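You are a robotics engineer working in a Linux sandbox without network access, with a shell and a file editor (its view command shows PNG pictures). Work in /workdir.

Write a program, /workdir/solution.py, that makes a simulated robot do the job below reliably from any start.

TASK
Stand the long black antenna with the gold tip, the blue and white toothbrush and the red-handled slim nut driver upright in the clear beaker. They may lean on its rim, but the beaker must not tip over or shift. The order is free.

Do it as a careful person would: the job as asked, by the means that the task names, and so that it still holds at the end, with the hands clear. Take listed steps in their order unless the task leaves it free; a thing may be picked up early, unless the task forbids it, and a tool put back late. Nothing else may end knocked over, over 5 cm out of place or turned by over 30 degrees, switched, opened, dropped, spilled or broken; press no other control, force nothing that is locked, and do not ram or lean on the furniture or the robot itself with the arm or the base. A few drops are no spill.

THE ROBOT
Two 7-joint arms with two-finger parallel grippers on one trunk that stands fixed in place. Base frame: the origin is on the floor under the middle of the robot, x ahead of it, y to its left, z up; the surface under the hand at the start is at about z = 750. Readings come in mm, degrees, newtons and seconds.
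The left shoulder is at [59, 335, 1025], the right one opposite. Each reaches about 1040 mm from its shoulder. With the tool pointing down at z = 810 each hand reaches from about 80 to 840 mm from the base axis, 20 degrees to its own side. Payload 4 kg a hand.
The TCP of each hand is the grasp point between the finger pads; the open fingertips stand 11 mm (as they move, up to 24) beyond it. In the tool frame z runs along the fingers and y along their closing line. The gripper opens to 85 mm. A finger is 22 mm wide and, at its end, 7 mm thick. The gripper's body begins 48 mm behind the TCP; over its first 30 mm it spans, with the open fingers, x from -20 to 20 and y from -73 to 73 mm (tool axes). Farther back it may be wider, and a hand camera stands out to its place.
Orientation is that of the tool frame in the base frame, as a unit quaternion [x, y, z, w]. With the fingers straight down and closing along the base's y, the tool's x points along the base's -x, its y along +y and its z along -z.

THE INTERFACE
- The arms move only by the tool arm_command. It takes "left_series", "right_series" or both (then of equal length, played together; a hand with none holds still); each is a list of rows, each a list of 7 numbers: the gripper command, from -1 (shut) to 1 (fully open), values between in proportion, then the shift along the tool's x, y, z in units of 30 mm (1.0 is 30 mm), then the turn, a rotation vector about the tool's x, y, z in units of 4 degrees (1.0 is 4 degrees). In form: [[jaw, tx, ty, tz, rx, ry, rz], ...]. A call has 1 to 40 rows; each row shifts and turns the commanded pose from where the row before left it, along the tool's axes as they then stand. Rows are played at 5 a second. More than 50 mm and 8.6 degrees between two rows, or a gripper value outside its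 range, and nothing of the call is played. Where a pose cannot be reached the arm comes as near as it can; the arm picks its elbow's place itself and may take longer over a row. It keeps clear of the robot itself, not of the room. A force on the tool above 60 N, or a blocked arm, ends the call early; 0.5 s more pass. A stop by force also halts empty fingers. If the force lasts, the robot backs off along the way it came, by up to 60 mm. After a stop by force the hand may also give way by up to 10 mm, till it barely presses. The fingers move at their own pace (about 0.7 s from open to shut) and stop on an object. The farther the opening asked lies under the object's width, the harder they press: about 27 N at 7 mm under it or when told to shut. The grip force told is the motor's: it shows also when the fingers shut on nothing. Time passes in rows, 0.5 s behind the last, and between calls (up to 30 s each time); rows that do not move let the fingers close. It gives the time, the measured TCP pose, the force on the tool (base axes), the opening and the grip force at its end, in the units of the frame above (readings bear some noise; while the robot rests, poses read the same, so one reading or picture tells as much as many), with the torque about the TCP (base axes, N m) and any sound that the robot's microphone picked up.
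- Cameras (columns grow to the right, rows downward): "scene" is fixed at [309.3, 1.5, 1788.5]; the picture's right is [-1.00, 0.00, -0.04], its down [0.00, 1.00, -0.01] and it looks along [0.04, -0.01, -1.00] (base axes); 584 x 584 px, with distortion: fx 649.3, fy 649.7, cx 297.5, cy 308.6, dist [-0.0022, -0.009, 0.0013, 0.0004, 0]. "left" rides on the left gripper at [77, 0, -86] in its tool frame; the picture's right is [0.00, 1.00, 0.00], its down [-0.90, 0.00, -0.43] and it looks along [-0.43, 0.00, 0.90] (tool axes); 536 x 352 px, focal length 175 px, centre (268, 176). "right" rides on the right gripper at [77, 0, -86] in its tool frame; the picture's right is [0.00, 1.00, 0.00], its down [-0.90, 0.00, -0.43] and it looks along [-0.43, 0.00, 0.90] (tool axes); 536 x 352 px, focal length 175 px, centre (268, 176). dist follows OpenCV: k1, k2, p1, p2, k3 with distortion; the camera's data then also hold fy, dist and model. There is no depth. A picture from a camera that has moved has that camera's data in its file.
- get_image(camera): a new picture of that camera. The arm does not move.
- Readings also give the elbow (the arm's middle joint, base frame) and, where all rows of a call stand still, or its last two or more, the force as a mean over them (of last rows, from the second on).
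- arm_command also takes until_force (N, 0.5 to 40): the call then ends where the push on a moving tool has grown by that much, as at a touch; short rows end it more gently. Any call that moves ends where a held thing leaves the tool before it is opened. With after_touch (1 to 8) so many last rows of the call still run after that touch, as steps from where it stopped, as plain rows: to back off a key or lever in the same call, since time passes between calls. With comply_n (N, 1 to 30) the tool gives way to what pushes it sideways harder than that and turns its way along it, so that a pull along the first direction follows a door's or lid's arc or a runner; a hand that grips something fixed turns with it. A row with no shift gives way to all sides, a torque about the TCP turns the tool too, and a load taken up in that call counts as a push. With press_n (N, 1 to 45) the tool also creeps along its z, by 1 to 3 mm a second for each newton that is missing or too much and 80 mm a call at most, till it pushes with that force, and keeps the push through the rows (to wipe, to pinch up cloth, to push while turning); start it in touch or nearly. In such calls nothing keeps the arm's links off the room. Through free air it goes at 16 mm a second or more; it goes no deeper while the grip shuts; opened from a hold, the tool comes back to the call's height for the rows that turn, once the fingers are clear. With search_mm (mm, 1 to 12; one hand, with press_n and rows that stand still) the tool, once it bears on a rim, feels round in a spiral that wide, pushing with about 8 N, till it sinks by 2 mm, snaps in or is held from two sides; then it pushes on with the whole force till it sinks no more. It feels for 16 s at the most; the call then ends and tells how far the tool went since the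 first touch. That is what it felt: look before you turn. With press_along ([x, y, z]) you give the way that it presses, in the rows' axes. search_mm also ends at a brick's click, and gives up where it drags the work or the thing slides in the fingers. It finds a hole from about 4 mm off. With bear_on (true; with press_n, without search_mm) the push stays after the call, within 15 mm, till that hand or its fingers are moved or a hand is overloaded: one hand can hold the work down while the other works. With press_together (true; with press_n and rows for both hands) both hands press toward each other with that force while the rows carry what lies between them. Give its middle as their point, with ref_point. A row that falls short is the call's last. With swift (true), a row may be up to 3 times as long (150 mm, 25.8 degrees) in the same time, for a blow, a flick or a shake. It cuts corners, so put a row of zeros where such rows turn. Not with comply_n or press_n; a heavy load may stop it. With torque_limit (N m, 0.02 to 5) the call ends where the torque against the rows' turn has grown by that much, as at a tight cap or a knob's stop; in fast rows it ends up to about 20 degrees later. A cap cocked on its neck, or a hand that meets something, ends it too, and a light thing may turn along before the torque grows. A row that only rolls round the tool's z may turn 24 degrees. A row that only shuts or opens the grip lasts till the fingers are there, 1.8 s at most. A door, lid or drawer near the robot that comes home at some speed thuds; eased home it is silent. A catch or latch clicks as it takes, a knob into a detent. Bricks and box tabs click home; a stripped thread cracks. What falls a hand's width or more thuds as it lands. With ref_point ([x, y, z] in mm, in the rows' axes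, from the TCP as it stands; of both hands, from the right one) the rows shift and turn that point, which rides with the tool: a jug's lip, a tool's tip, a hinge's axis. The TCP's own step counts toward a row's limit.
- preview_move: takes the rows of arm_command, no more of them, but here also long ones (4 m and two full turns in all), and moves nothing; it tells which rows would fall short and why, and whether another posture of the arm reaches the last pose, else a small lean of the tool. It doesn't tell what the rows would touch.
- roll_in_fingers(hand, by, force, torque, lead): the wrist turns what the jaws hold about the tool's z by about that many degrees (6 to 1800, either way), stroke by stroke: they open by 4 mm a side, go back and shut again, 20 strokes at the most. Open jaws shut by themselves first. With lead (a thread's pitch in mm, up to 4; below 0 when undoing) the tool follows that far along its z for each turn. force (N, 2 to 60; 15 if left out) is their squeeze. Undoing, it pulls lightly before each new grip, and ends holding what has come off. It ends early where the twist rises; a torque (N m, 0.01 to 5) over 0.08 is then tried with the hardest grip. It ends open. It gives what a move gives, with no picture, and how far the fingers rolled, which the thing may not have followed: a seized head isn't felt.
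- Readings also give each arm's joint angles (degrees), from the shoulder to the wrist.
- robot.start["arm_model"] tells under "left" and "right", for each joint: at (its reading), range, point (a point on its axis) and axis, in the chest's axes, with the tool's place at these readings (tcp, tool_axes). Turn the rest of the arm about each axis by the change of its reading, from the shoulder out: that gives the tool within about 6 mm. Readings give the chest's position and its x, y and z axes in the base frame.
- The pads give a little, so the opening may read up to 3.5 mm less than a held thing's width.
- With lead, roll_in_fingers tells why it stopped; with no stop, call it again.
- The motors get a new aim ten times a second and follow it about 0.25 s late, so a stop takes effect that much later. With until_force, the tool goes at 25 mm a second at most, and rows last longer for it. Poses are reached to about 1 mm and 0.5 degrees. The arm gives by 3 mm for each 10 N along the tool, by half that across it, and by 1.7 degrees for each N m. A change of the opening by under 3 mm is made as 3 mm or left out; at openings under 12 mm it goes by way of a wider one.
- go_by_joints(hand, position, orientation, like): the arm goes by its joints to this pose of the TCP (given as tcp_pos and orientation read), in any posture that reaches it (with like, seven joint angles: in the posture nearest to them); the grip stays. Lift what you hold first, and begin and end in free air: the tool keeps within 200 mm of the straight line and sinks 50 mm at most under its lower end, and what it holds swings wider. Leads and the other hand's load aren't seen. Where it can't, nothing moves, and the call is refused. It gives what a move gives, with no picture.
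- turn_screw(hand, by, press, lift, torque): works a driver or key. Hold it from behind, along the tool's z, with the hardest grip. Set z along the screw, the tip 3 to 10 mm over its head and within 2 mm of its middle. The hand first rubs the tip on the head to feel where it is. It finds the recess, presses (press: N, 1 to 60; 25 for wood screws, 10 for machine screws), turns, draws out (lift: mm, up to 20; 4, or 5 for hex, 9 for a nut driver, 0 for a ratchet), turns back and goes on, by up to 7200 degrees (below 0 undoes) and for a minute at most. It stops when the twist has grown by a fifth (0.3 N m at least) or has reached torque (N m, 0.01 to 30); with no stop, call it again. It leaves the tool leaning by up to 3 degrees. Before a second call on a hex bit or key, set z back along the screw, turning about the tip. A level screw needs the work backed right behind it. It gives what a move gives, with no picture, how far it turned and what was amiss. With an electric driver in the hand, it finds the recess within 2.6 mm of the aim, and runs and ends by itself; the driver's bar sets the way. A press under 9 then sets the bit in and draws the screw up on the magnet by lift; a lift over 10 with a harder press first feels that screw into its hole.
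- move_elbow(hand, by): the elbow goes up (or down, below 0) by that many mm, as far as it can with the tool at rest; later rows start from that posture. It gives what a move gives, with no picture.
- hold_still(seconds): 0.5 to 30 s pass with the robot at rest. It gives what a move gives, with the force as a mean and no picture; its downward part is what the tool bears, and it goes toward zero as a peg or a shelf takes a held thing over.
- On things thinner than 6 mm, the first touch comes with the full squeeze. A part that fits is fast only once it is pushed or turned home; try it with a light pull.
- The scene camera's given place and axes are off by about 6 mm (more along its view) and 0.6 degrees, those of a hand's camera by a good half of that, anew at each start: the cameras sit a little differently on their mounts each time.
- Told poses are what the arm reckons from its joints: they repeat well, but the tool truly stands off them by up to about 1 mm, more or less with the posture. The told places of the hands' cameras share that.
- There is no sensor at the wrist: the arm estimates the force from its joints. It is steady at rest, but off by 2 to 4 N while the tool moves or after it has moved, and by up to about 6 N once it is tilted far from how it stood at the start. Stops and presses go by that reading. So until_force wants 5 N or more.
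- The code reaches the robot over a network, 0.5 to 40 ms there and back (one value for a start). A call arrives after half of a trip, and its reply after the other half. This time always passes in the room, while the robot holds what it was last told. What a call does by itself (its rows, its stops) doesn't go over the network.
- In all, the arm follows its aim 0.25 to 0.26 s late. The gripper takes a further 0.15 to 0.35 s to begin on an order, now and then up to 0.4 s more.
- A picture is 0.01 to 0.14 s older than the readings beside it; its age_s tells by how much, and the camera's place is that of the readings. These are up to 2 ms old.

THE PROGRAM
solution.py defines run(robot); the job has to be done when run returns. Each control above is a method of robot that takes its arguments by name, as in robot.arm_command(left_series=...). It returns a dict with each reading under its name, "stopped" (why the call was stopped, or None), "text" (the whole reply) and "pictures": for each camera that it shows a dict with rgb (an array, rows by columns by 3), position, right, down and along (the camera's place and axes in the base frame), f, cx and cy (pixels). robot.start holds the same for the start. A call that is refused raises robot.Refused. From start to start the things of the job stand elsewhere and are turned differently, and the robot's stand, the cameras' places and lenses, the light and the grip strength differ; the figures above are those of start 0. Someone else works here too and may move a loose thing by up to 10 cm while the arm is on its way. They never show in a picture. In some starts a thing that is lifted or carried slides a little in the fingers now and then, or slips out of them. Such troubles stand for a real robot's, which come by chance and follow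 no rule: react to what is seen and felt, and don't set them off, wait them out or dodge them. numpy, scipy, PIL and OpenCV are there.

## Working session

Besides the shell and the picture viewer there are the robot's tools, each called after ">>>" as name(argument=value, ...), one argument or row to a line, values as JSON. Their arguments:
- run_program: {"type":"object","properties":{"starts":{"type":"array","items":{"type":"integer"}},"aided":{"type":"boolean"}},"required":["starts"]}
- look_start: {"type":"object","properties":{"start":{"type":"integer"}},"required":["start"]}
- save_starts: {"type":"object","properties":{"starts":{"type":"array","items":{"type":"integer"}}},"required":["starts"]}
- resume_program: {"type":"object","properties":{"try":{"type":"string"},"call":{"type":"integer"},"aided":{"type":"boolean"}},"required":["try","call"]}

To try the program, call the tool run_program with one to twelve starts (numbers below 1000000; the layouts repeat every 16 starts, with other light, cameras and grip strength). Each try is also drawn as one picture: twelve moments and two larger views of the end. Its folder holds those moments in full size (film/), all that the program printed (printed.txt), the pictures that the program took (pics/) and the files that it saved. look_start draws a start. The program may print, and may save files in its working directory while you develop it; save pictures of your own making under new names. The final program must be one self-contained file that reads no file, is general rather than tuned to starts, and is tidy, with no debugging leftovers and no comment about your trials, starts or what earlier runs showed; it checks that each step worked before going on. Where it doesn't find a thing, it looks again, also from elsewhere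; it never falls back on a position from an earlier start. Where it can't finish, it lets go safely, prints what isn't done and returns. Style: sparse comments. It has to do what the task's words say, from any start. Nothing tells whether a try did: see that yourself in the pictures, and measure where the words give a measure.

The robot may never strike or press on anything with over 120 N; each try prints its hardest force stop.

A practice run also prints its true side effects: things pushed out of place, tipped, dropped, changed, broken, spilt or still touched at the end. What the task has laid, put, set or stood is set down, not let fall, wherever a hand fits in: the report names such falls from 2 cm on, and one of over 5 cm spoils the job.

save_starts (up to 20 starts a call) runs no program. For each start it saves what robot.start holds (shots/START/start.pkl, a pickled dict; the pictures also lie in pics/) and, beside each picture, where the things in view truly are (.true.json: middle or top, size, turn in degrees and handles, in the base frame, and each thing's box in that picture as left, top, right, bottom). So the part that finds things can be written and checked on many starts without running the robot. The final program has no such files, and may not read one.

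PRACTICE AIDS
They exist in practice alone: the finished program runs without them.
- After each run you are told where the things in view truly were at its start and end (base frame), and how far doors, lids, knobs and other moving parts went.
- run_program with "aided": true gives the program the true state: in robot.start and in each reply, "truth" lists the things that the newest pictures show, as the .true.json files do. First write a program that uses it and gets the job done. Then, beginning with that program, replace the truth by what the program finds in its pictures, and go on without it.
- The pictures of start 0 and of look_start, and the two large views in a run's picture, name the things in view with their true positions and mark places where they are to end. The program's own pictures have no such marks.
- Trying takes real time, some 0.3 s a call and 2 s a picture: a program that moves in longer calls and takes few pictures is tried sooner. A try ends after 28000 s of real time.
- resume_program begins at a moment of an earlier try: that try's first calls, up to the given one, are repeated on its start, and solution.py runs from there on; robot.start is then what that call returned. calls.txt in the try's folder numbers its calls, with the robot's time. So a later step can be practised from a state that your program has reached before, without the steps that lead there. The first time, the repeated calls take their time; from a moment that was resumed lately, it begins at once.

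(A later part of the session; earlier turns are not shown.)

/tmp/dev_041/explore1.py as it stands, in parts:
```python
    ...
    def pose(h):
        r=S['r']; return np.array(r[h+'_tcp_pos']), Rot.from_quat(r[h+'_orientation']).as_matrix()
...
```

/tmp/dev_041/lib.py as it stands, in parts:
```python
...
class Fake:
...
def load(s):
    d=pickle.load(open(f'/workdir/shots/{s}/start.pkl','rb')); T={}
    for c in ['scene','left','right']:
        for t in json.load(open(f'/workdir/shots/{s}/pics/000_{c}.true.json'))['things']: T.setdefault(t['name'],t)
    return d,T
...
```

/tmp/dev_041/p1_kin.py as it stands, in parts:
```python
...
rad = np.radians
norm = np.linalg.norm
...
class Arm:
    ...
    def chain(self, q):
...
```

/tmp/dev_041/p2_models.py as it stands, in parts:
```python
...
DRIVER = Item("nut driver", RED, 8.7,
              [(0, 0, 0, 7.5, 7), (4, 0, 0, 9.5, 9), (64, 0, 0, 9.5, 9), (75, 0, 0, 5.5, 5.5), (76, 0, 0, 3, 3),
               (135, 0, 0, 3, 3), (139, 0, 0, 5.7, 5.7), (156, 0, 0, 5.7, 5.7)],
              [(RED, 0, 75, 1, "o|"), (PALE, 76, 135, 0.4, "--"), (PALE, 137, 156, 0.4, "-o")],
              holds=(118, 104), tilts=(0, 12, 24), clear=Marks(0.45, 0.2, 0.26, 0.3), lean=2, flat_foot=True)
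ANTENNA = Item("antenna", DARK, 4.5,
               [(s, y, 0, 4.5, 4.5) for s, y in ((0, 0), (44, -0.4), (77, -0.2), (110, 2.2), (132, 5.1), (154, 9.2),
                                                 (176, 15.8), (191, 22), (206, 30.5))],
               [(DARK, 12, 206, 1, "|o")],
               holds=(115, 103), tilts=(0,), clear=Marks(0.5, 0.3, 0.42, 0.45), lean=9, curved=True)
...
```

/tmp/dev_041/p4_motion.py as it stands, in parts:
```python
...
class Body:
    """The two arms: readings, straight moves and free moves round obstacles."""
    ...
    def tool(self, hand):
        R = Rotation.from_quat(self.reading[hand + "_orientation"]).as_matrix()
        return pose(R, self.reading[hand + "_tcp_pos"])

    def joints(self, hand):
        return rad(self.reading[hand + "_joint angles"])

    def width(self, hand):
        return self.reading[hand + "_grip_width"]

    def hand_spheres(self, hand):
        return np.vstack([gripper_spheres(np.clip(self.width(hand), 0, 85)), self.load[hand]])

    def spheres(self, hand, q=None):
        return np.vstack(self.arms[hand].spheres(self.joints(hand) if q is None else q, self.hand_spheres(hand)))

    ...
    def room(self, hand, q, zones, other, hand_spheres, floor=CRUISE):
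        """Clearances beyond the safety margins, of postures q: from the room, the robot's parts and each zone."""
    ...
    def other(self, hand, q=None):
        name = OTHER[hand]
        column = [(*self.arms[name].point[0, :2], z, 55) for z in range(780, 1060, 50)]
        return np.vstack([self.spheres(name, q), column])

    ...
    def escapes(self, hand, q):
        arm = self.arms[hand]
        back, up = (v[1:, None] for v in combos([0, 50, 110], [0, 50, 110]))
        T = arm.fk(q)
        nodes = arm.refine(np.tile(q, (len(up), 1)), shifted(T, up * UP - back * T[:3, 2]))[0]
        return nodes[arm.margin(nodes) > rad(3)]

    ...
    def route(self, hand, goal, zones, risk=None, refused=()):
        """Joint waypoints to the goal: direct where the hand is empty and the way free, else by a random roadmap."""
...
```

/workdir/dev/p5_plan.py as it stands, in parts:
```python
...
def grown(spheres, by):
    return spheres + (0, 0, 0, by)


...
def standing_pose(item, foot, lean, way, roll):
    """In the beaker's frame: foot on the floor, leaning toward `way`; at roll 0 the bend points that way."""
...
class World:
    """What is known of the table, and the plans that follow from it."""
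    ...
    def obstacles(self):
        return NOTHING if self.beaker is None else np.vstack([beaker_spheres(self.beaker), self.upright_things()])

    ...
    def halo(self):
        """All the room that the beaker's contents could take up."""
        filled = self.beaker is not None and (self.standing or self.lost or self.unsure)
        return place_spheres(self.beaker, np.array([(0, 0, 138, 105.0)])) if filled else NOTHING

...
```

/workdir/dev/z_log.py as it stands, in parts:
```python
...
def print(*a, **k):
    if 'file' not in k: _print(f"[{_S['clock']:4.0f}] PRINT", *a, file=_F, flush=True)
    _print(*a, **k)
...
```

```bash
cd /workdir && cat dev/p1_kin.py; cat build.sh; cat dev/mkresume.sh; ls dev; sed -n 95,135p runs/047_start419/calls.txt
```

```text
"""Stands a nut driver, a toothbrush and an antenna in a clear beaker. Units: mm, radians, base frame."""
import copy
from collections import namedtuple

import cv2
import numpy as np
from scipy.sparse.csgraph import dijkstra
from scipy.spatial.transform import Rotation

TABLE = 750.0
EX, EY, UP = np.eye(3)
HANDS = ("left", "right")
OTHER = {"left": "right", "right": "left"}
NOTHING = np.zeros((0, 4))
rad = np.radians
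norm = np.linalg.norm


# ---------------------------------------------------------------- geometry

def unit(v):
    v = np.asarray(v, float)
    return v / np.maximum(norm(v, axis=-1, keepdims=True), 1e-9)


def dot(a, b):
    return np.sum(a * b, axis=-1)


def rot(vec):
    vec = np.asarray(vec, float)
    return Rotation.from_rotvec(vec.reshape(-1, 3)).as_matrix().reshape(vec.shape + (3,))


def turn(axis, angle):
    return rot(np.asarray(angle, float)[..., None] * axis)


def rotvec(R):
    return Rotation.from_matrix(R.reshape(-1, 3, 3)).as_rotvec().reshape(R.shape[:-1])


def tr(R):
    return np.swapaxes(R, -1, -2)


def apply(R, v):
    return (R @ np.asarray(v, float)[..., None])[..., 0]


def heading(angle):
    angle = np.asarray(angle, float)
    return np.stack([np.cos(angle), np.sin(angle), 0 * angle], -1)


def pose(R, p):
    p = np.asarray(p, float)
    T = np.zeros(np.broadcast_shapes(R.shape[:-2], p.shape[:-1]) + (4, 4))
    T[..., :3, :3], T[..., :3, 3], T[..., 3, 3] = R, p, 1
    return T


def inverse(T):
    return pose(tr(T[..., :3, :3]), -apply(tr(T[..., :3, :3]), T[..., :3, 3]))


def place(T, points):
    return points @ tr(T[..., :3, :3]) + T[..., None, :3, 3]


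def shifted(T, by):
    return pose(T[..., :3, :3], T[..., :3, 3] + by)


def between(A, B, t):
    t = np.asarray(t, float)[..., None]
    R = A[:3, :3] @ rot(t * rotvec(A[:3, :3].T @ B[:3, :3]))
    return pose(R, A[:3, 3] + t * (B[:3, 3] - A[:3, 3]))


def frame(z, x):
    z = unit(z)
    x = unit(x - z * dot(x, z)[..., None])
    x, z = np.broadcast_arrays(x, z)
    return np.stack([x, np.cross(z, x), z], -1)


def combos(*values):
    return [g.ravel() for g in np.meshgrid(*values, indexing="ij")]


def wrap(angle):
    return (angle + np.pi) % (2 * np.pi) - np.pi


def gaps(a, b):
    """Least gap between each set of spheres a (..., n, 4) and the spheres b (m, 4)."""
    if not len(b):
        return np.full(a.shape[:-2], 1e3)
    flat = a.reshape((-1,) + a.shape[-2:])
    out = np.empty(len(flat))
    for i in range(0, len(flat), 256):
        c = flat[i:i + 256, :, :3]
        d2 = dot(c, c)[..., None] + dot(b[:, :3], b[:, :3]) - 2 * c @ b[:, :3].T
        out[i:i + 256] = ((np.sqrt(np.maximum(d2, 0)) - b[:, 3]).min(-1) - flat[i:i + 256, :, 3]).min(-1)
    return out.reshape(a.shape[:-2])


def lowest(spheres):
    return (spheres[..., 2] - spheres[..., 3]).min(-1)


def in_line(rays, centres, radii):
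    """Which of the unit rays (..., n, 3) pass through one of the spheres, whose centres are given from the eye."""
    edge = np.sqrt(np.maximum(1 - (radii / norm(centres, axis=-1)) ** 2, 0))
    return (rays @ tr(unit(centres)) > edge[..., None, :]).any(-1)


def place_spheres(T, spheres):
    centres = place(T, spheres[:, :3])
    return np.concatenate([centres, np.broadcast_to(spheres[:, 3:], centres.shape[:-1] + (1,))], -1)


# ---------------------------------------------------------------- the robot's shape and joints

def finger_swing(opening):
    return np.arccos((opening / 2 - 5.7) / 57.5) - np.arctan2(44, 37)


def fingertip(opening):
    return 57.5 * np.sin(finger_swing(opening) + np.arctan2(44, 37)) - 33.0


def gripper_spheres(opening):
    """The gripper as spheres in the tool frame; the first eight are the fingers' ends."""
    a, tip, y = finger_swing(opening), fingertip(opening), opening / 2
    knuckle = np.array([30.6 + 31.5 * np.cos(a) + 3.8 * np.sin(a), -83.5 + 31.5 * np.sin(a) - 3.8 * np.cos(a)])
    pin = np.array([y + 25.5, tip - 51])
    ends = [(x, s * (y + 4), z, 6.5) for z in (tip - 6, tip - 17) for s in (1, -1) for x in (5, -5)]
    side = [(y + 6, tip - 29, 8), (y + 12, tip - 41, 10), (y + 3, tip - 50, 12)]
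    side += [(*(pin + (knuckle - pin) * t), 10) for t in (0, 0.33, 0.67, 1)] + [(44, -80, 13)]
    links = [(x, s * v, z, r) for v, z, r in side for s in (1, -1) for x in (6, -6)]
    body = [(0, 18, -66, 22), (0, -18, -66, 22), (0, 20, -90, 26), (0, -20, -90, 26), (0, 0, -122, 44)]
    boxes = [(-44, v, z, 18) for v in (11, -11) for z in (-98, -114)] + [(81, 0, -102, 23), (52, 0, -118, 12)]
    wrist = [(58, v, -156, 28) for v in (25, -25)]
    return np.array(ends + links + body + boxes + wrist, float)


class Arm:
    LINKS = [(1, 3, np.linspace(0.15, 1, 7), 58), (3, 5, np.linspace(0.2, 1, 5), 56), (5, 6, [0.3, 0.6, 0.85], 48)]

    def __init__(self, start, hand):
        model = start["arm_model"][hand]
        chest = pose(np.array(start["chest axes"]).T, start["chest position"])
        self.at, self.range = rad(model["at"]), rad(model["range"])
        self.axis = unit(np.array(model["axis"]) @ chest[:3, :3].T)
        self.point = place(chest, np.array(model["point"]))
        axes = np.array(model["tool_axes"])
        self.tool = chest @ pose(frame(axes[2], axes[0]), model["tcp"])
        points, axes, tool = self.chain(np.zeros(7))
        self.sign = np.sign(dot(axes, np.array([UP, EY] * 3 + [UP])))
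        self.upright = tool[:3, :3]
        self.lengths = np.diff([points[1, 2], points[3, 2], points[5, 2], tool[2, 3]])
        self.side = np.sign(self.point[1, 1])

    def chain(self, q):
        R, t = np.broadcast_to(np.eye(3), q.shape[:-1] + (3, 3)), np.zeros(q.shape[:-1] + (3,))
        points, axes = [], []
        for i in range(7):
            points.append(R @ self.point[i] + t)
            axes.append(R @ self.axis[i])
            R = R @ turn(self.axis[i], q[..., i] - self.at[i])
            t = points[-1] - R @ self.point[i]
        return np.stack(points, -2), np.stack(axes, -2), pose(R, t) @ self.tool

    def fk(self, q):
        return self.chain(q)[2]

    def spheres(self, q, hand_spheres):
        points, _, tool = self.chain(q)
        links = [np.concatenate([points[..., a, :] * (1 - t) + points[..., b, :] * t,
                                 np.full(q.shape[:-1] + (1,), r)], -1) for a, b, ts, r in self.LINKS for t in ts]
        return np.stack(links, -2), place_spheres(tool, hand_spheres)

    def refine(self, q, T, steps=4):
        """The joints nearest to q that reach T, and how far they miss it."""
        for step in range(steps + 1):
            points, axes, tool = self.chain(q)
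            error = np.concatenate([T[..., :3, 3] - tool[..., :3, 3],
                                    300 * rotvec(T[..., :3, :3] @ tr(tool[..., :3, :3]))], -1)
            if step == steps:
                return q, norm(error, axis=-1)
            J = tr(np.concatenate([np.cross(axes, tool[..., None, :3, 3] - points), 300 * axes], -1))
            dq = apply(tr(J), np.linalg.solve(J @ tr(J) + 100 * np.eye(6), error[..., None])[..., 0])
            q = q + dq / np.maximum(1, np.abs(dq).max(-1, keepdims=True) / 0.4)

    def postures(self, T):
        """Rough joints (n, k, 7) for poses (n, 4, 4), over elbow swivels and both wrist flips."""
        upper, fore, hand = self.lengths
        swivel, flip = combos(rad(np.arange(-75, 76, 15)), [1, -1])
        reach = (T[:, :3, 3] - hand * T[:, :3, 2] - self.point[1])[:, None]
        span = np.clip(norm(reach, axis=-1, keepdims=True), 150, upper + fore - 0.01)
        along = unit(reach)
        lift = unit(UP - along * along[..., 2:])
        out = lift * np.cos(swivel)[:, None] + np.cross(along, lift) * np.sin(swivel)[:, None]
        a = (upper ** 2 - fore ** 2 + span ** 2) / (2 * span)
        elbow = a * along + np.sqrt(upper ** 2 - a ** 2) * out
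        q1, q2 = np.arctan2(elbow[..., 1], elbow[..., 0]), np.arccos(elbow[..., 2] / upper)
        R = turn(UP, q1) @ turn(EY, q2)
        f = apply(tr(R), unit(span * along - elbow))
        q3, q4 = np.arctan2(f[..., 1], f[..., 0]), np.arccos(np.clip(f[..., 2], -1, 1))
        W = tr(R @ turn(UP, q3) @ turn(EY, q4)) @ T[:, None, :3, :3] @ self.upright.T
        q5 = np.arctan2(flip * W[..., 1, 2], flip * W[..., 0, 2])
        q6 = flip * np.arccos(np.clip(W[..., 2, 2], -1, 1))
        q7 = np.arctan2(flip * W[..., 2, 1], -flip * W[..., 2, 0])
        return np.stack([q1, q2, q3, q4, q5, q6, q7], -1) * self.sign

    def margin(self, q):
        return np.minimum(q - self.range[:, 0], self.range[:, 1] - q).min(-1)

    def strain(self, q):
        """Grows toward the joints' ends and a straight wrist, elbow or shoulder; infinite beyond them."""
        room = np.degrees(np.concatenate([q - self.range[:, 0], self.range[:, 1] - q, q[..., [3]] - rad(8),
                                          np.abs(q[..., [1, 5]]) + rad(3)], -1))
        cost = (np.maximum(0, 1 - room / 28) ** 2).sum(-1) * 3 + 0.15 * q[..., 2] ** 2
        return np.where(room.min(-1) > 4, cost, np.inf)
#!/bin/bash
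cd /workdir
cat dev/p[0-9]_*.py > solution.py
if [ "$1" != final ]; then cat dev/z_log.py >> solution.py; fi
python -m pyflakes solution.py 2>/dev/null; python -c "import ast;ast.parse(open('solution.py').read())"
#!/bin/bash
cd /workdir; ./build.sh
python - "$1" "$2" >> solution.py <<'PY'
import pickle,sys,json,numpy as np
d=pickle.load(open(f'/workdir/shots/{sys.argv[1]}/start.pkl','rb'))
print('\n_START =',repr(json.loads(json.dumps({k:d[k] for k in ('arm_model','chest axes','chest position')},default=lambda a:a.tolist()))))
print('_IN =',repr(sys.argv[2]))
PY
cat dev/z_resume.py >> solution.py
brief.sh
ed.py
exp2.py
exp3.py
exp4.py
exp5.py
exp6.py
exp7.py
exp8.py
explore1.py
geo.py
lib.py
mkresume.sh
mounts.pkl
old_job_v1.txt
p1_kin.py
p2_models.py
p3_vision.py
p4_motion.py
p5_plan.py
p6_job.py
show.py
z_log.py
z_resume.py
95 216.5 s arm_command
96 216.5 s get_image
97 228.0 s arm_command
98 231.3 s go_by_joints
99 234.5 s go_by_joints
100 237.8 s go_by_joints
101 237.8 s get_image
102 242.6 s arm_command
103 242.6 s get_image
104 245.0 s arm_command
105 245.0 s get_image
106 247.8 s arm_command
107 249.1 s arm_command
108 250.6 s arm_command
109 252.5 s arm_command
110 256.1 s go_by_joints
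111 258.2 s go_by_joints
112 260.3 s go_by_joints
113 262.4 s go_by_joints
114 263.9 s go_by_joints
115 265.5 s go_by_joints
116 268.3 s go_by_joints
117 270.4 s go_by_joints
118 270.4 s get_image
119 275.3 s arm_command
120 275.4 s get_image
121 279.3 s arm_command
122 282.8 s arm_command
123 282.8 s get_image
124 286.9 s arm_command
125 289.2 s arm_command
126 292.0 s arm_command
127 292.9 s arm_command
128 294.8 s arm_command
129 301.2 s arm_command
130 311.9 s go_by_joints
131 314.2 s go_by_joints
132 330.8 s go_by_joints
133 345.9 s go_by_joints
134 363.0 s go_by_joints
135 378.7 s go_by_joints
```

```bash
cd /workdir && cat dev/z_log.py dev/z_resume.py; cat dev/lib.py; cat dev/ed.py; ls runs/047_start419/pics | tail -8; ls shots | tr '\n' ' '
```

```text
# ---- dev logging
import time as _time, pickle as _pickle, traceback as _tb, functools as _ft
np.set_printoptions(precision=1, suppress=True, linewidth=170)
_S = dict(clock=0, truth={}, n=0, rec=[])
_TN = {'nut driver': 'nut driver', 'toothbrush': 'toothbrush', 'antenna': 'long antenna', 'beaker': 'beaker'}
_WATCH = False
_F = open('log.txt', 'w')
def _p(*a): print(f"[{_S['clock']:4.0f}]", *a, file=_F, flush=True)
def _tru(name):
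    t = _S['truth'].get(_TN[name])
    return '' if not t else f"TRUE{[int(v) for v in t['centre']]} y{t['yaw']:.0f} t{t['tilt']} z{int(t['foot_top_z'][0])}"
class _R:
    def __init__(s, r):
        s.r, s.start, s.Refused = r, r.start, r.Refused
        for t in r.start.get('truth') or []: _S['truth'][t['name']] = t
    def __getattr__(s, n):
        f = getattr(s.r, n)
        def g(**k):
            r = f(**k); _S['n'] += 1
            _S['clock'] = r.get('clock', _S['clock'])
            for t in r.get('truth') or []: _S['truth'][t['name']] = t
            if r.get('stopped') or r.get('sound'): _p('  STOP', _S['n'], n, (r.get('stopped') or '')[:75], '|', r.get('sound'))
            extra = [l for l in r['text'].split('\n') if ':' not in l[:24] and l.strip() and 'joints allow' not in l]
            if extra and n != 'get_image' and not r.get('stopped'): _p('  TEXT', _S['n'], extra)
            if n == 'get_image': r['pictures'][k['camera']]['n'] = _S['n']
            elif _WATCH and 'truth' in r and 'job' in _S and (_S['job'].world.standing or _S['job'].held):
                j = _S['job']; tr_ = {t['name']: t for t in s.r.get_image(camera='scene')['truth']}; _S['n'] += 1
                for name in [i.name for i in j.world.standing] + ['beaker']:
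                    t = tr_.get(_TN[name]); old = _S.setdefault('seen', {}).get(name)
                    if t:
                        if old and norm(np.subtract(t['centre'], old[0])) > 2.5: _p('  MOVED', name, old, '->', t['centre'], '#', _S['n'] - 1, n, k.get('hand') or [x for x in k if 'series' in x])
                        _S['seen'][name] = (t['centre'], _S['n'] - 1)
            return r
        return g
def _wrap(owner, name, show):
    f = getattr(owner, name) if owner else globals()[name]
    @_ft.wraps(f)
    def g(*a, **k):
        t = _time.process_time(); r = f(*a, **k)
        m = show(r, *a, **k)
        if m is not None: _p(name, m, f"({_time.process_time() - t:.1f}s #{_S['n']})")
        return r
    setattr(owner, name, g) if owner else globals().__setitem__(name, g)
def _rec(tag, views, things):
    _S['rec'].append((tag, _S['n'], [(v.picture.get('n', 0), v.picture, v.pose, np.packbits(v.visible)) for v in views], [(t.name, T) for t, T in things]))
def _desc(item, T):
    ax = T[:3, 0]
    return f"foot{T[:3,3]} lean{np.degrees(np.arccos(ax[2])):.1f}@{np.degrees(np.arctan2(ax[1],ax[0])):.0f}"
def _s_recog(r, job, view, thing, near=None):
    if r is None:
        _rec('norecog', [view], [] if near is None else [(thing, near)]); return f"{thing.name} NONE {_tru(thing.name)}"
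    _rec('recog', [view], [(thing, r)])
    return f"{thing.name} {thing.middle(r)} yaw{np.degrees(np.arctan2(r[1,0],r[0,0])):.0f} q{rated([view],thing.edges,r)[0]:.2f} e{evenness(view,thing,r):.2f} {_tru(thing.name)}"
def _s_held(r, view, item, tool, hold, wide=False):
    views = [view]; r = rated(views, item.edges, r)
    T = tool @ hold; pivot = item.centre(place(inverse(hold), 15 * UP[None])[0, 0])
    if wide and item.apart(T, r[1]) < 8: return None
    d = inverse(T) @ r[1]; _rec('held', views, [(item, r[1]), (BEAKER, _S['job'].world.beaker)])
    return f"{item.name} wide={wide} q{r[0]:.2f} {rated(views,item.edges,T)[0]:.2f} ev{evidence(view,item.edges,r[1])*100:.1f} d{place(d,pivot[None])[0]-pivot} r{np.degrees(rotvec(d[:3,:3]))} mid{item.middle(r[1])} {_desc(item, r[1])} {_tru(item.name)}"
def _s_stand(r, views, item, beaker, guess=None):
    if guess is not None: return None
    return f"{item.name} global={guess is None} q{r[0]:.2f} mid{item.middle(beaker@r[1])} {_desc(item, r[1])} {_tru(item.name)}"
_wrap(Job, 'recognise', _s_recog)
_wrap(None, 'fit_held', _s_held)
_wrap(None, 'fit_standing', _s_stand)
_wrap(Job, 'check_hold', lambda r, j, outside: f"{r} beaker {j.world.beaker[:2,3]} w{j.body.width(j.held[1])} {_tru('beaker')}")
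def _s_fb(r, views, T, spread=3.0):
    import sys
    who = sys._getframe(2).f_code.co_name
    if who in ('check_hold', 'check_beaker', 'find_beaker'): return f"{who} {r[:2,3]} q{rated(views, BEAKER.edges, r)[0]:.2f}"
_wrap(None, 'fit_beaker', _s_fb)
_wrap(Job, 'check_contents', lambda r, j, v: (_rec('survey', v, [(i, j.world.beaker @ T) for i, T in j.world.standing.items()] + [(BEAKER, j.world.beaker)]) or '') + ''.join(f"\n      IN {i.name} {_desc(i, T)} mid{i.middle(j.world.beaker @ T)} {_tru(i.name)}" for i, T in j.world.standing.items()) + f" lost={[i.name for i in j.world.lost]}")
_wrap(Job, 'lower', lambda r, j, t: f"{r} {_desc(j.held.item, j.in_beaker_frame())} want {_desc(j.held.item, t[5])} F{j.body.reading[j.held.hand + '_force']}")
_print = print
def print(*a, **k):
    if 'file' not in k: _print(f"[{_S['clock']:4.0f}] PRINT", *a, file=_F, flush=True)
    _print(*a, **k)
_wrap(Job, 'check_beaker', lambda r, j, *a: f"beaker {j.world.beaker[:2,3]} {_tru('beaker')}")
_wrap(Job, 'find_beaker', lambda r, j, *a: f"beaker {j.world.beaker[:2,3]} {_tru('beaker')} mounts {[j.mounts[h][:3,3] for h in HANDS]}")
_wrap(Job, 'pick', lambda r, j, it, pl: f"{it.name} {r} w{j.body.width(pl.hand)} F{j.body.reading[pl.hand + '_finger_force']}" + (f" z{j.held[3][2,3]-TABLE:.1f}" if j.held else ''))
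_wrap(None, 'presence', lambda r, v, it, T, q: f"{it.name} {r > it.clear.presence} {r:.2f} q{q:.2f}")
_wrap(Body, 'follow', lambda r, b, h, route, c: None if r is None else f'REFUSED {h} {np.degrees(r[0])} tool{b.tool(h)[:3,3]}')
_route = Body.route
def _rt(b, hand, goal, zones, *a):
    try: return _route(b, hand, goal, zones, *a)
    except Barred: _p('BARRED', hand, [round(float(z[0,3])) for z in zones[1:] if len(z)], b.room(hand, np.array([b.joints(hand), goal]), zones, b.other(hand), b.hand_spheres(hand)).round().tolist()); raise
Body.route = _rt
_wrap(None, 'has_moved', lambda r, v, it, *a: f'{it.name} MOVED' if r else None)
def _s_rest(r, views, item, flat):
    _rec('rest', views, [(item, r[1])]); return f"{item.name} q{r[0]:.2f} flat{agreement(views, item.edges, fit_lying(views, item, flat)):.2f} ends{place(r[1], item.centre([0, item.length])).round().tolist()} {_tru(item.name)}"
_wrap(None, 'fit_resting', _s_rest)
_wrap(None, 'fit_across', lambda r, v, it, b: f'{it.name} {r[0]:.2f} {it.middle(r[1])}' if r[0] > it.clear.presence else None)
_wrap(World, 'way_clear', lambda r, *a: str(r) if r.any() else None)
_wrap(World, 'any_grasp', lambda r, w, it: f"{it.name} {r and (round(float(r[0]),1), r[1], int(r[2][0]), round(np.degrees(r[2][1])), int(r[2][2]), round(float(r.crowding), 2))}")
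_wrap(World, 'laying', lambda r, *a: str(r and r[0][:3, 3]))
_cg = Job.check_grip
def _cg2(j):
    try: _cg(j)
    except Slip:
        T = j.body.tool(j.held.hand) @ j.held.hold; _p('SLIP', j.held.item.name, 'mid', j.held.item.middle(T).round(), 'axis', T[:3, 0]); raise
Job.check_grip = _cg2
_wrap(World, 'arrange', lambda r, w: str({k.name: round(np.degrees(wrap(v))) for k, v in w.bearings.items()}))
_wrap(World, 'plan', lambda r, w, it, *a: None if w is not _S['job'].world else f"{it.name} {r and (round(float(r[0]),1), r[1], int(r[2][0]), round(np.degrees(r[2][1])), int(r[2][2]))}")
_wrap(World, 'insertion', lambda r, w, it, h, hold, sl, since, other, near=None: None if not _S['job'].held or w is not _S['job'].world else f"near={near is not None} " + (f"{r[0]:.1f} {_desc(it, inverse(w.beaker)@r[1][-1])}" if r else 'NONE'))
_run = run
_init = Job.__init__
def _i(s, r): _S['job'] = s; _init(s, r)
Job.__init__ = _i
def run(robot):
    try: _run(_R(robot))
    except Exception as e: _p(_tb.format_exc()); print('CRASH', repr(e))
    _p('end calls', _S['n'], 'cpu', round(_time.process_time()))
    _pickle.dump(_S['rec'], open('rec.pkl', 'wb'))
def _s_crowd(r, w, it, G, o):
    import sys
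    if sys._getframe(2).f_code.co_name == 'descend': return f'{it.name} {r:.3f}'
_wrap(World, 'crowding', _s_crowd)

_run2 = run
def run(robot):
    class P:
        def __getattr__(s, n): return getattr(robot, n)
    p = P(); p.start = dict(robot.start)
    for k, v in _START.items(): p.start.setdefault(k, v)
    p.start['pictures'] = {c: robot.get_image(camera=c)['pictures'][c] for c in ('left', 'right', 'scene')}
    w0 = World.__init__
    def wi(s, b): w0(s, b); s.lost = {i for i in ITEMS if i.name in _IN}
    World.__init__ = wi
    _run2(p)
import pickle,json,time,glob,sys,os
for f in sorted(glob.glob('/workdir/dev/p[0-9]_*.py')): exec(compile(open(f).read(),f,'exec'))
np.set_printoptions(precision=2,suppress=True,linewidth=170)
class Fake:
    class Refused(Exception): pass
    def __init__(s,start): s.start=start
def load(s):
    d=pickle.load(open(f'/workdir/shots/{s}/start.pkl','rb')); T={}
    for c in ['scene','left','right']:
        for t in json.load(open(f'/workdir/shots/{s}/pics/000_{c}.true.json'))['things']: T.setdefault(t['name'],t)
    return d,T
TN={'nut driver':'nut driver','toothbrush':'toothbrush','antenna':'long antenna'}
def true_lying(it,t):
    yaw=rad(t['yaw']); c=np.array(t['centre'],float)
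    if it.curved: yaw+=np.pi; c=c-np.cross(UP,heading(yaw))*16
    return it.lying(c[0],c[1],yaw)
def draw(view,items,k=3,half=70,centre=None,mask=False):
    u,v=view.pixels(place(inverse(view.pose),np.array([centre]))); u,v=int(u[0]),int(v[0])
    rgb=view.picture['rgb'].copy()
    if mask: rgb[~view.visible]=rgb[~view.visible]//2+np.uint8([0,0,90])
    u=int(np.clip(u,0,rgb.shape[1]));v=int(np.clip(v,0,rgb.shape[0]))
    im=cv2.copyMakeBorder(rgb,half,half,half,half,0)[v:v+2*half,u:u+2*half]
    im=cv2.resize(im,None,fx=k,fy=k,interpolation=cv2.INTER_CUBIC)
    for e,T in items:
        T=inverse(view.pose)@T; c=place(T,e[:,:3]); al=e[:,3:6]@T[:3,:3].T; ray=unit(c); ac=unit(np.cross(al,ray))
        n=np.where(e[:,6:7]==0,np.cross(ray,ac),ac*e[:,6:7]); up=(ac@T[:3,2])**2
        r=np.where(e[:,6]==0,e[:,7],np.sqrt(e[:,7]**2*(1-up)+e[:,8]**2*up))
        for a,b in zip(*view.pixels(c+n*r[:,None])):
            if abs(a)<3000 and abs(b)<3000: cv2.circle(im,(int((a-u+half+.5)*k),int((b-v+half+.5)*k)),1,(0,255,0),-1)
    return im
def sheet(ims,n,path='/workdir/pics/a.png'):
    ims=ims+[ims[0]*0]*(-len(ims)%n)
    cv2.imwrite(path,np.vstack([np.hstack(ims[i:i+n]) for i in range(0,len(ims),n)])[...,::-1])
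def sub(p, pairs):
    p='/workdir/dev/'+p; s=open(p).read()
    for a,b in pairs:
        assert s.count(a)==1,(p,s.count(a),a)
        s=s.replace(a,b)
    open(p,'w').write(s)
def block(p,start,end,new):
    p='/workdir/dev/'+p; s=open(p).read(); assert s.count(start)==1,(s.count(start),start)
    i=s.index(start); j=s.index(end,i+len(start)) if end else len(s)
    open(p,'w').write(s[:i]+new+s[j:])
132_left.json
132_left.png
147_right.json
147_right.png
149_right.json
149_right.png
152_right.json
152_right.png
0 1 10 101 11 118 12 13 135 14 15 152 16 169 186 2 203 220 237 254 271 3 33 383 4 5 50 5000 5001 5002 5003 5004 5005 5006 5007 5008 5009 5010 5011 5012 5013 5014 5015 5016 5017 5018 5019 5020 5021 5022 5023 5024 5025 5026 5027 5028 5029 5030 5031 5032 5033 5034 5035 5036 5037 5038 5039 5040 5041 5042 5043 5044 5045 5046 5047 5048 5049 5050 5051 5052 5053 5054 5055 5056 5057 5058 5059 5060 5061 5062 5063 5064 5065 5066 5067 5068 5069 5070 5071 5072 5073 5074 5075 5076 5077 5078 5079 6 67 7 8 84 9 
```

>>> save_starts(
  starts=[419],
)

```text
shots/419: start.pkl, pics/000_scene.true.json, pics/000_right.true.json, pics/000_left.true.json
```

```bash
cd /workdir && cat > solution.py <<'E'
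import pickle
def run(robot):
    s = {k: v for k, v in robot.start.items() if k != 'pictures'}
    pickle.dump(s, open('state.pkl', 'wb'))
    for k in s:
        if 'joint' in k or 'tcp' in k or 'elbow' in k or 'orient' in k: print(k, s[k])
E
cp /tmp/final_046.py /tmp/keep.py
```

```text
(no output)
```

>>> resume_program(
  try="047_start419",
  call=131,
)

```text
start 419: the program ran to its end; ended at 314 s after 0 calls; force stops 0; side effects: none; picture: runs/049_start419/film.png
truly, at the start (base frame, mm): toothbrush middle [609.0, -67.0, 758.0], turned 129.0 degrees; beaker middle [513.0, -434.0, 785.0], turned -4.0 degrees; nut driver middle [259.0, 21.0, 759.0], turned -83.0 degrees; long antenna middle [373.0, -132.0, 755.0], turned -22.0 degrees; sponge middle [340.0, -380.0, 766.0]; front right bare motor middle [612.0, -284.0, 771.0], turned to -0.0 degrees (shut 0.0, open 360.0); cleaning dish middle [340.0, -530.0, 763.0], turned 180.0 degrees; front left bare motor middle [663.0, -442.0, 771.0], turned to 0.0 degrees (shut 0.0, open 360.0); bare quadcopter middle [715.0, -338.0, 780.0], turned -162.0 degrees
truly, at the end (base frame, mm): toothbrush middle [609.0, -67.0, 758.0], turned 129.0 degrees; beaker middle [513.0, -434.0, 785.0], turned -4.0 degrees; nut driver middle [523.0, -446.0, 831.0], turned 42.0 degrees; long antenna middle [528.0, -390.0, 854.0], turned -110.0 degrees; sponge middle [340.0, -380.0, 766.0]; cleaning dish middle [340.0, -530.0, 763.0], turned 180.0 degrees; front right bare motor middle [612.0, -284.0, 771.0], turned to -0.0 degrees (shut 0.0, open 360.0); front left bare motor middle [663.0, -442.0, 771.0], turned to 0.0 degrees (shut 0.0, open 360.0); bare quadcopter middle [715.0, -338.0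, 780.0], turned -162.0 degrees; pliers middle [372.0, -680.0, 758.0], turned -100.0 degrees; rear right bare motor middle [754.0, -238.0, 771.0], turned to -0.0 degrees (shut 0.0, open 360.0); second head strap link middle [683.0, -119.0, 762.0], turned to -0.0 degrees (shut -60.0, open 60.0); first head strap link middle [709.0, -134.0, 762.0], turned to -0.0 degrees (shut -60.0, open 60.0); rear left bare motor middle [806.0, -396.0, 771.0], turned to 0.0 degrees (shut 0.0, open 360.0); third head strap link middle [670.0, -90.0, 762.0], turned to -0.0 degrees (shut -60.0, open 60.0); spiral cable wrap middle [708.0, -102.0, 756.0], turned 112.0 degrees
truly, parts that move: front right bare motor turns from 0 (shut) to 360 (open) degrees: -0 at the start, -0 to -0 on the way, -0 at the end; front left bare motor turns from 0 (shut) to 360 (open) degrees: 0 at the start, 0 to 0 on the way, 0 at the end; rear right bare motor turns from 0 (shut) to 360 (open) degrees: -0 at the start, -0 to -0 on the way, -0 at the end; rear left bare motor turns from 0 (shut) to 360 (open) degrees: 0 at the start, 0 to 0 on the way, 0 at the end; second head strap link turns from -60 (shut) to 60 (open) degrees: -0 at the start, -0 to -0 on the way, -0 at the end; first head strap link turns from -60 (shut) to 60 (open) degrees: -0 at the start, -0 to -0 on the way, -0 at the end; fifth head strap link turns from -60 (shut) to 60 (open) degrees: -0 at the start, -0 to -0 on the way, -0 at the end; fourth head strap link turns from -60 (shut) to 60 (open) degrees: -0 at the start, -0 to -0 on the way, -0 at the end
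left_tcp_pos [433.3, -375.5, 865.3]
left_orientation [0.71, -0.01, 0.675, 0.202]
left_joint angles [59.1, 113.0, -103.6, 59.0, 26.0, -98.1, 73.2]
left_elbow [271.0, 1.9, 866.1]
right_tcp_pos [279.9, -597.8, 1054.4]
right_orientation [0.966, -0.257, -0.001, 0.0]
right_joint angles [-109.0, 20.0, -77.4, 97.2, 19.8, 79.0, -1.4]
right_elbow [5.0, -457.0, 1421.9]
```

```bash
cd /workdir && ./build.sh final && cat > /tmp/b1.py <<'E'
exec(open('/workdir/dev/lib.py').read())
d,T=load(419)
s=pickle.load(open('/workdir/runs/049_start419/state.pkl','rb'))
body=Body(Fake(d)); w=World(body); body.reading=s
print(body.width('left'),np.degrees(w.parked['left']),np.degrees(body.arms['left'].range).T, np.degrees(w.parked['right']))
w.beaker=pose(np.eye(3),(513,-434,750)); w.unsure=True
w.standing[DRIVER]=standing_pose(DRIVER,np.array([-10.,10]),np.array(rad(14)),np.array(rad(-50)),np.array(0.))
w.standing[ANTENNA]=standing_pose(ANTENNA,np.array([-2.,-8]),np.array(rad(24)),np.array(rad(72)),np.array(0.))
h='left'
zones=[grown(w.obstacles(),12),w.halo()]
q=body.joints(h)
print(body.room(h,np.array([q,w.parked[h]]),zones,body.other(h),body.hand_spheres(h)))
e=body.escapes(h,q); print(np.degrees(e)); print(body.room(h,e,zones,body.other(h),body.hand_spheres(h)))
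for z in (zones,[zones[0],grown(w.halo(),-30)],[zones[0]]):
  for k in range(3):
    t=time.time()
    try: r=body.route(h,w.parked[h],z); print(np.degrees(r),time.time()-t)
    except Barred as b: print(b,time.time()-t)
E
OMP_NUM_THREADS=1 python /tmp/b1.py
```

```text
21.3 [-110.     21.63  -81.76   97.87   21.76   79.66   -5.23] [[-175. -126. -175.    2. -175. -117. -175.]
 [ 175.  126.  175.  145.  175.  117.  175.]] [-109.8    21.82  -80.57   97.25   21.88   79.77   -4.16]
[[-27.57 -48.38 429.59 284.62  43.38 -32.77]
 [140.86 214.31 223.85 178.36 789.95 769.06]]
[[  58.43  109.28 -104.94   62.26   24.2   -99.97   77.69]
 [  58.2   104.53 -106.9    64.5    21.9  -101.52   82.65]
 [  61.04  114.12 -102.91   64.67   26.91 -105.39   74.62]
 [  60.53  110.22 -104.27   67.78   25.22 -107.27   79.06]
 [  60.43  105.28 -106.29   69.93   23.02 -108.85   83.99]
 [  64.46  115.09 -102.17   69.66   28.03 -113.54   75.98]]
[[  3.6  -48.39 431.15 281.09  56.45 -30.31]
 [ 37.03 -49.26 432.69 280.12  76.33   3.95]
 [-29.52 -70.29 412.44 260.41  83.94  15.73]
 [ -2.88 -70.3  414.22 256.75 105.26  17.4 ]
 [ 31.78 -71.4  415.95 255.78 118.61  41.45]
 [-36.06 -63.11 396.25 233.51 139.4   74.98]]
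no free way for the left arm 3.776521921157837
no free way for the left arm 3.863204002380371
no free way for the left arm 3.5598342418670654
no free way for the left arm 3.649580478668213
no free way for the left arm 3.2229723930358887
no free way for the left arm 3.4046642780303955
[[  50.99  104.72 -102.24   59.74   26.2   -82.14   70.11]
 [-110.     21.63  -81.76   97.87   21.76   79.66   -5.23]] 0.12692546844482422
[[  37.94   98.37 -108.75   74.3    25.55  -70.74   68.28]
 [-110.     21.63  -81.76   97.87   21.76   79.66   -5.23]] 0.1419992446899414
[[  45.28   91.37  -93.06   63.04   18.11  -96.15   61.05]
 [-110.     21.63  -81.76   97.87   21.76   79.66   -5.23]] 0.15309858322143555
```

```bash
cd /workdir && cat >> /tmp/b1.py <<'E'
E
cat > /tmp/b2.py <<'E'
exec(open('/tmp/b1.py').read().split('for z in')[0])
A=body.spheres(h); B=body.other(h)
G=norm(A[:,None,:3]-B[None,:,:3],axis=-1)-A[:,None,3]-B[None,:,3]
for k in np.argsort(G,axis=None)[:8]:
    i,j=np.unravel_index(k,G.shape); print(i,j,len(B),A[i],B[j],G[i,j])
print(body.arms[h].chain(q)[0]); print(body.tool(h)); print(body.arms['right'].chain(body.joints('right'))[0])
print((A[:,2]-A[:,3]-750).round())
E
OMP_NUM_THREADS=1 python /tmp/b2.py; ls runs/049_start419/film runs/047_start419/film
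```

```text
21.3 [-110.     21.63  -81.76   97.87   21.76   79.66   -5.23] [[-175. -126. -175.    2. -175. -117. -175.]
 [ 175.  126.  175.  145.  175.  117.  175.]] [-109.8    21.82  -80.57   97.25   21.88   79.77   -4.16]
[[-27.57 -48.38 429.59 284.62  43.38 -32.77]
 [140.86 214.31 223.85 178.36 789.95 769.06]]
[[  58.43  109.28 -104.94   62.26   24.2   -99.97   77.69]
 [  58.2   104.53 -106.9    64.5    21.9  -101.52   82.65]
 [  61.04  114.12 -102.91   64.67   26.91 -105.39   74.62]
 [  60.53  110.22 -104.27   67.78   25.22 -107.27   79.06]
 [  60.43  105.28 -106.29   69.93   23.02 -108.85   83.99]
 [  64.46  115.09 -102.17   69.66   28.03 -113.54   75.98]]
[[  3.6  -48.39 431.15 281.09  56.45 -30.31]
 [ 37.03 -49.26 432.69 280.12  76.33   3.95]
 [-29.52 -70.29 412.44 260.41  83.94  15.73]
 [ -2.88 -70.3  414.22 256.75 105.26  17.4 ]
 [ 31.78 -71.4  415.95 255.78 118.61  41.45]
 [-36.06 -63.11 396.25 233.51 139.4   74.98]]
11 70 74 [ 138.28 -282.72  867.06   56.  ] [  59.77 -330.12  880.     55.  ] -18.377486707471846
11 69 74 [ 138.28 -282.72  867.06   56.  ] [  59.77 -330.12  830.     55.  ] -12.083653854832548
11 71 74 [ 138.28 -282.72  867.06   56.  ] [  59.77 -330.12  930.     55.  ] 0.2358593374390523
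11 68 74 [ 138.28 -282.72  867.06   56.  ] [  59.77 -330.12  780.     55.  ] 15.45140213060752
12 70 74 [ 186.19 -297.77  866.76   48.  ] [  59.77 -330.12  880.     55.  ] 28.169109769489353
12 69 74 [ 186.19 -297.77  866.76   48.  ] [  59.77 -330.12  830.     55.  ] 32.57690663619874
11 72 74 [ 138.28 -282.72  867.06   56.  ] [  59.77 -330.12  980.     55.  ] 34.49193392230546
10 70 74 [ 164.9  -225.76  866.85   56.  ] [  59.77 -330.12  880.     55.  ] 37.72130584707293
[[  60.03  329.88  896.4 ]
 [  64.65  332.61 1024.8 ]
 [ 169.49  169.62  942.63]
 [ 271.36    2.12  866.02]
 [ 183.95 -187.14  868.51]
 [ 138.28 -282.72  867.06]
 [ 297.99 -332.89  866.06]]
[[   0.09   -0.29    0.95  433.3 ]
 [   0.26   -0.92   -0.3  -375.5 ]
 [   0.96    0.27   -0.01  865.3 ]
 [   0.      0.      0.      1.  ]]
[[  59.77 -330.12  896.4 ]
 [  54.71 -328.32 1024.8 ]
 [  25.19 -394.27 1222.44]
 [   4.96 -457.17 1422.24]
 [ 188.1  -549.53 1384.48]
 [ 279.52 -598.83 1364.11]
 [ 279.57 -598.45 1196.71]]
[193. 170. 148. 126. 103.  81.  58.  60.  60.  61.  61.  61.  69.  68.  68. 117. 108. 109. 100. 117. 108. 109. 100. 117. 106. 108.  97. 117. 106. 105.  93. 113. 101.
 105.  94. 121. 109. 101.  90. 123. 111.  99.  88. 125. 114.  97.  86. 127. 116.  95.  84. 120. 109.  96.  85.  98.  89.  95.  84.  72.  58.  59.  52.  53. 171. 154.
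 151. 137.]
runs/047_start419/film:
00_0s.png
01_25s.png
02_73s.png
03_112s.png
04_142s.png
05_181s.png
06_256s.png
07_331s.png
08_463s.png
09_590s.png
10_851s.png
11_987s.png

runs/049_start419/film:
00_0s.png
01_18s.png
02_38s.png
03_67s.png
04_85s.png
05_118s.png
06_134s.png
07_160s.png
08_191s.png
09_228s.png
10_270s.png
11_314s.png
```

```bash
cd /workdir && cat > solution.py <<'E'
def run(robot):
    s = robot.start
    print([ (k, s[k]) for k in s if k.startswith('left') and ('joint' in k or 'tcp' in k or 'elbow' in k or 'orient' in k)])
E
sed -n 1,409p dev/p3_vision.py | grep -n "def fit_held" -A32
```

```text
340:def fit_held(view, item, tool, hold, wide=False):
341-    """The pose of an item between the pads: it may have slid, turned about their closing line or rolled."""
342-    def make(p):
343-        s, x, depth, pitch, roll = p.T
344-        pads = pose(turn(EY, pitch) @ turn(EX, roll), np.column_stack([x, 0 * x, depth]))
345-        return tool @ pads @ inverse(item.section(s))
346-
347-    places = np.arange(4, item.length, 1.0)
348-    gripped = places[np.argmin(norm(place(hold, item.centre(places)), axis=1))]
349-    P = hold @ item.section(gripped)
350-    pitch, roll = np.arctan2(-P[2, 0], P[0, 0]), np.arctan2(-P[1, 2], P[1, 1])
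351-    starts = [(gripped, P[0, 3], P[2, 3], pitch, roll)]
352-    if wide:
353-        tries = np.column_stack(combos(places[places > min(gripped, item.best_hold) - 45][::6], [0],
354-                                       np.arange(-46, 21, 6), pitch + rad(np.arange(-92, 93, 4)),
355-                                       roll + rad(np.arange(0, 360, 45 if item.curved else 360))))
356-        best = np.argsort(-scores([view], item.edges[::2], make(tries), 2.0))[:600]
357-        starts += sorted(tries[best], key=lambda p: -evidence(view, item.edges, make(p[None])[0]))[:24:4]
358-    spread = (3, 0.5, 2, 0.04, 0.2 if item.curved else 0.01)
359-    found = [fit([view], item.edges, make, p, spread, 0.003, 12, 240) for p in starts]
360-    return max(found, key=lambda T: evidence(view, item.edges, T))
361-
362-
363-def fit_standing(views, item, beaker, guess=None):
364-    """(rating, pose in the beaker) of an item that stands in it, near a guess or anywhere."""
365-    def make(p):
366-        return beaker @ standing_pose(item, p[:, :2], np.hypot(p[:, 2], p[:, 3]), np.arctan2(p[:, 3], p[:, 2]), p[:, 4])
367-
368-    def through_wall(T):
369-        return short_of(wall_gap(item, inverse(beaker) @ T), -3, 12)
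370-
371-    if guess is None:
372-        x, y, way = combos(*[np.arange(-21, 22, 7.0)] * 2, rad(np.arange(0, 360, 6)))
```

>>> resume_program(
  try="047_start419",
  call=119,
)

```text
start 419: the program ran to its end; ended at 275 s after 0 calls; force stops 0; side effects: long antenna is still touched; picture: runs/050_start419/film.png
truly, at the start (base frame, mm): toothbrush middle [609.0, -67.0, 758.0], turned 129.0 degrees; beaker middle [513.0, -434.0, 785.0], turned -4.0 degrees; nut driver middle [259.0, 21.0, 759.0], turned -83.0 degrees; long antenna middle [373.0, -132.0, 755.0], turned -22.0 degrees; sponge middle [340.0, -380.0, 766.0]; front right bare motor middle [612.0, -284.0, 771.0], turned to -0.0 degrees (shut 0.0, open 360.0); cleaning dish middle [340.0, -530.0, 763.0], turned 180.0 degrees; front left bare motor middle [663.0, -442.0, 771.0], turned to 0.0 degrees (shut 0.0, open 360.0); bare quadcopter middle [715.0, -338.0, 780.0], turned -162.0 degrees
truly, at the end (base frame, mm): toothbrush middle [609.0, -67.0, 758.0], turned 129.0 degrees; beaker middle [513.0, -434.0, 785.0], turned -4.0 degrees; nut driver middle [523.0, -446.0, 831.0], turned 46.0 degrees; long antenna middle [527.0, -403.0, 944.0], turned 51.0 degrees; front right bare motor middle [612.0, -284.0, 771.0], turned to -0.0 degrees (shut 0.0, open 360.0); front left bare motor middle [663.0, -442.0, 771.0], turned to 0.0 degrees (shut 0.0, open 360.0); sponge middle [340.0, -380.0, 766.0]; cleaning dish middle [340.0, -530.0, 763.0], turned 180.0 degrees; bare quadcopter middle [715.0, -338.0, 780.0], turned -162.0 degrees; pliers middle [372.0, -680.0, 758.0], turned -100.0 degrees; rear right bare motor middle [754.0, -238.0, 771.0], turned to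 -0.0 degrees (shut 0.0, open 360.0); rear left bare motor middle [806.0, -396.0, 771.0], turned to 0.0 degrees (shut 0.0, open 360.0); anticlockwise spare propeller middle [700.0, -676.0, 758.0], turned -90.0 degrees; second head strap link middle [683.0, -119.0, 762.0], turned to -0.0 degrees (shut -60.0, open 60.0); first head strap link middle [709.0, -134.0, 762.0], turned to -0.0 degrees (shut -60.0, open 60.0); third head strap link middle [670.0, -90.0, 762.0], turned to -0.0 degrees (shut -60.0, open 60.0)
truly, parts that move: front right bare motor turns from 0 (shut) to 360 (open) degrees: -0 at the start, -0 to -0 on the way, -0 at the end; front left bare motor turns from 0 (shut) to 360 (open) degrees: 0 at the start, 0 to 0 on the way, 0 at the end; rear right bare motor turns from 0 (shut) to 360 (open) degrees: -0 at the start, -0 to -0 on the way, -0 at the end; rear left bare motor turns from 0 (shut) to 360 (open) degrees: 0 at the start, 0 to 0 on the way, 0 at the end; second head strap link turns from -60 (shut) to 60 (open) degrees: -0 at the start, -0 to -0 on the way, -0 at the end; first head strap link turns from -60 (shut) to 60 (open) degrees: -0 at the start, -0 to -0 on the way, -0 at the end; fifth head strap link turns from -60 (shut) to 60 (open) degrees: -0 at the start, -0 to -0 on the way, -0 at the end; fourth head strap link turns from -60 (shut) to 60 (open) degrees: -0 at the start, -0 to -0 on the way, -0 at the end
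[('left_tcp_pos', [503.4, -404.8, 952.6]), ('left_orientation', [0.694, -0.132, 0.674, 0.218]), ('left_joint angles', [74.5, 68.7, 2.1, 67.3, -55.0, -59.6, 26.1]), ('left_elbow', [170.0, -46.1, 1178.1]), ("left joints allow a turn about the tool's z of", [160.0, -280.0])]
```

>>> resume_program(
  try="047_start419",
  call=122,
)

```text
start 419: the program ran to its end; ended at 283 s after 0 calls; force stops 0; side effects: long antenna is still touched; picture: runs/051_start419/film.png
truly, at the start (base frame, mm): toothbrush middle [609.0, -67.0, 758.0], turned 129.0 degrees; beaker middle [513.0, -434.0, 785.0], turned -4.0 degrees; nut driver middle [259.0, 21.0, 759.0], turned -83.0 degrees; long antenna middle [373.0, -132.0, 755.0], turned -22.0 degrees; sponge middle [340.0, -380.0, 766.0]; front right bare motor middle [612.0, -284.0, 771.0], turned to -0.0 degrees (shut 0.0, open 360.0); cleaning dish middle [340.0, -530.0, 763.0], turned 180.0 degrees; front left bare motor middle [663.0, -442.0, 771.0], turned to 0.0 degrees (shut 0.0, open 360.0); bare quadcopter middle [715.0, -338.0, 780.0], turned -162.0 degrees
truly, at the end (base frame, mm): toothbrush middle [609.0, -67.0, 758.0], turned 129.0 degrees; beaker middle [513.0, -434.0, 785.0], turned -4.0 degrees; nut driver middle [523.0, -446.0, 831.0], turned 46.0 degrees; long antenna middle [523.0, -404.0, 903.0], turned 80.0 degrees; front left bare motor middle [663.0, -442.0, 771.0], turned to 0.0 degrees (shut 0.0, open 360.0); front right bare motor middle [612.0, -284.0, 771.0], turned to -0.0 degrees (shut 0.0, open 360.0); sponge middle [340.0, -380.0, 766.0]; cleaning dish middle [340.0, -530.0, 763.0], turned 180.0 degrees; bare quadcopter middle [715.0, -338.0, 780.0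], turned -162.0 degrees; pliers middle [372.0, -680.0, 758.0], turned -100.0 degrees; rear left bare motor middle [806.0, -396.0, 771.0], turned to 0.0 degrees (shut 0.0, open 360.0); rear right bare motor middle [754.0, -238.0, 771.0], turned to -0.0 degrees (shut 0.0, open 360.0); second head strap link middle [683.0, -119.0, 762.0], turned to -0.0 degrees (shut -60.0, open 60.0); first head strap link middle [709.0, -134.0, 762.0], turned to -0.0 degrees (shut -60.0, open 60.0); third head strap link middle [670.0, -90.0, 762.0], turned to -0.0 degrees (shut -60.0, open 60.0); spiral cable wrap middle [708.0, -102.0, 756.0], turned 112.0 degrees
truly, parts that move: front right bare motor turns from 0 (shut) to 360 (open) degrees: -0 at the start, -0 to -0 on the way, -0 at the end; front left bare motor turns from 0 (shut) to 360 (open) degrees: 0 at the start, 0 to 0 on the way, 0 at the end; rear right bare motor turns from 0 (shut) to 360 (open) degrees: -0 at the start, -0 to -0 on the way, -0 at the end; rear left bare motor turns from 0 (shut) to 360 (open) degrees: 0 at the start, 0 to 0 on the way, 0 at the end; second head strap link turns from -60 (shut) to 60 (open) degrees: -0 at the start, -0 to -0 on the way, -0 at the end; first head strap link turns from -60 (shut) to 60 (open) degrees: -0 at the start, -0 to -0 on the way, -0 at the end; third head strap link turns from -60 (shut) to 60 (open) degrees: -0 at the start, -0 to -0 on the way, -0 at the end
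[('left_tcp_pos', [500.8, -409.9, 912.0]), ('left_orientation', [0.706, -0.059, 0.689, 0.152]), ('left_joint angles', [77.1, 79.4, -0.5, 47.8, -70.6, -66.6, 41.3]), ('left_elbow', [158.0, -72.1, 1103.1]), ("left joints allow a turn about the tool's z of", [130.0, -220.0])]
```

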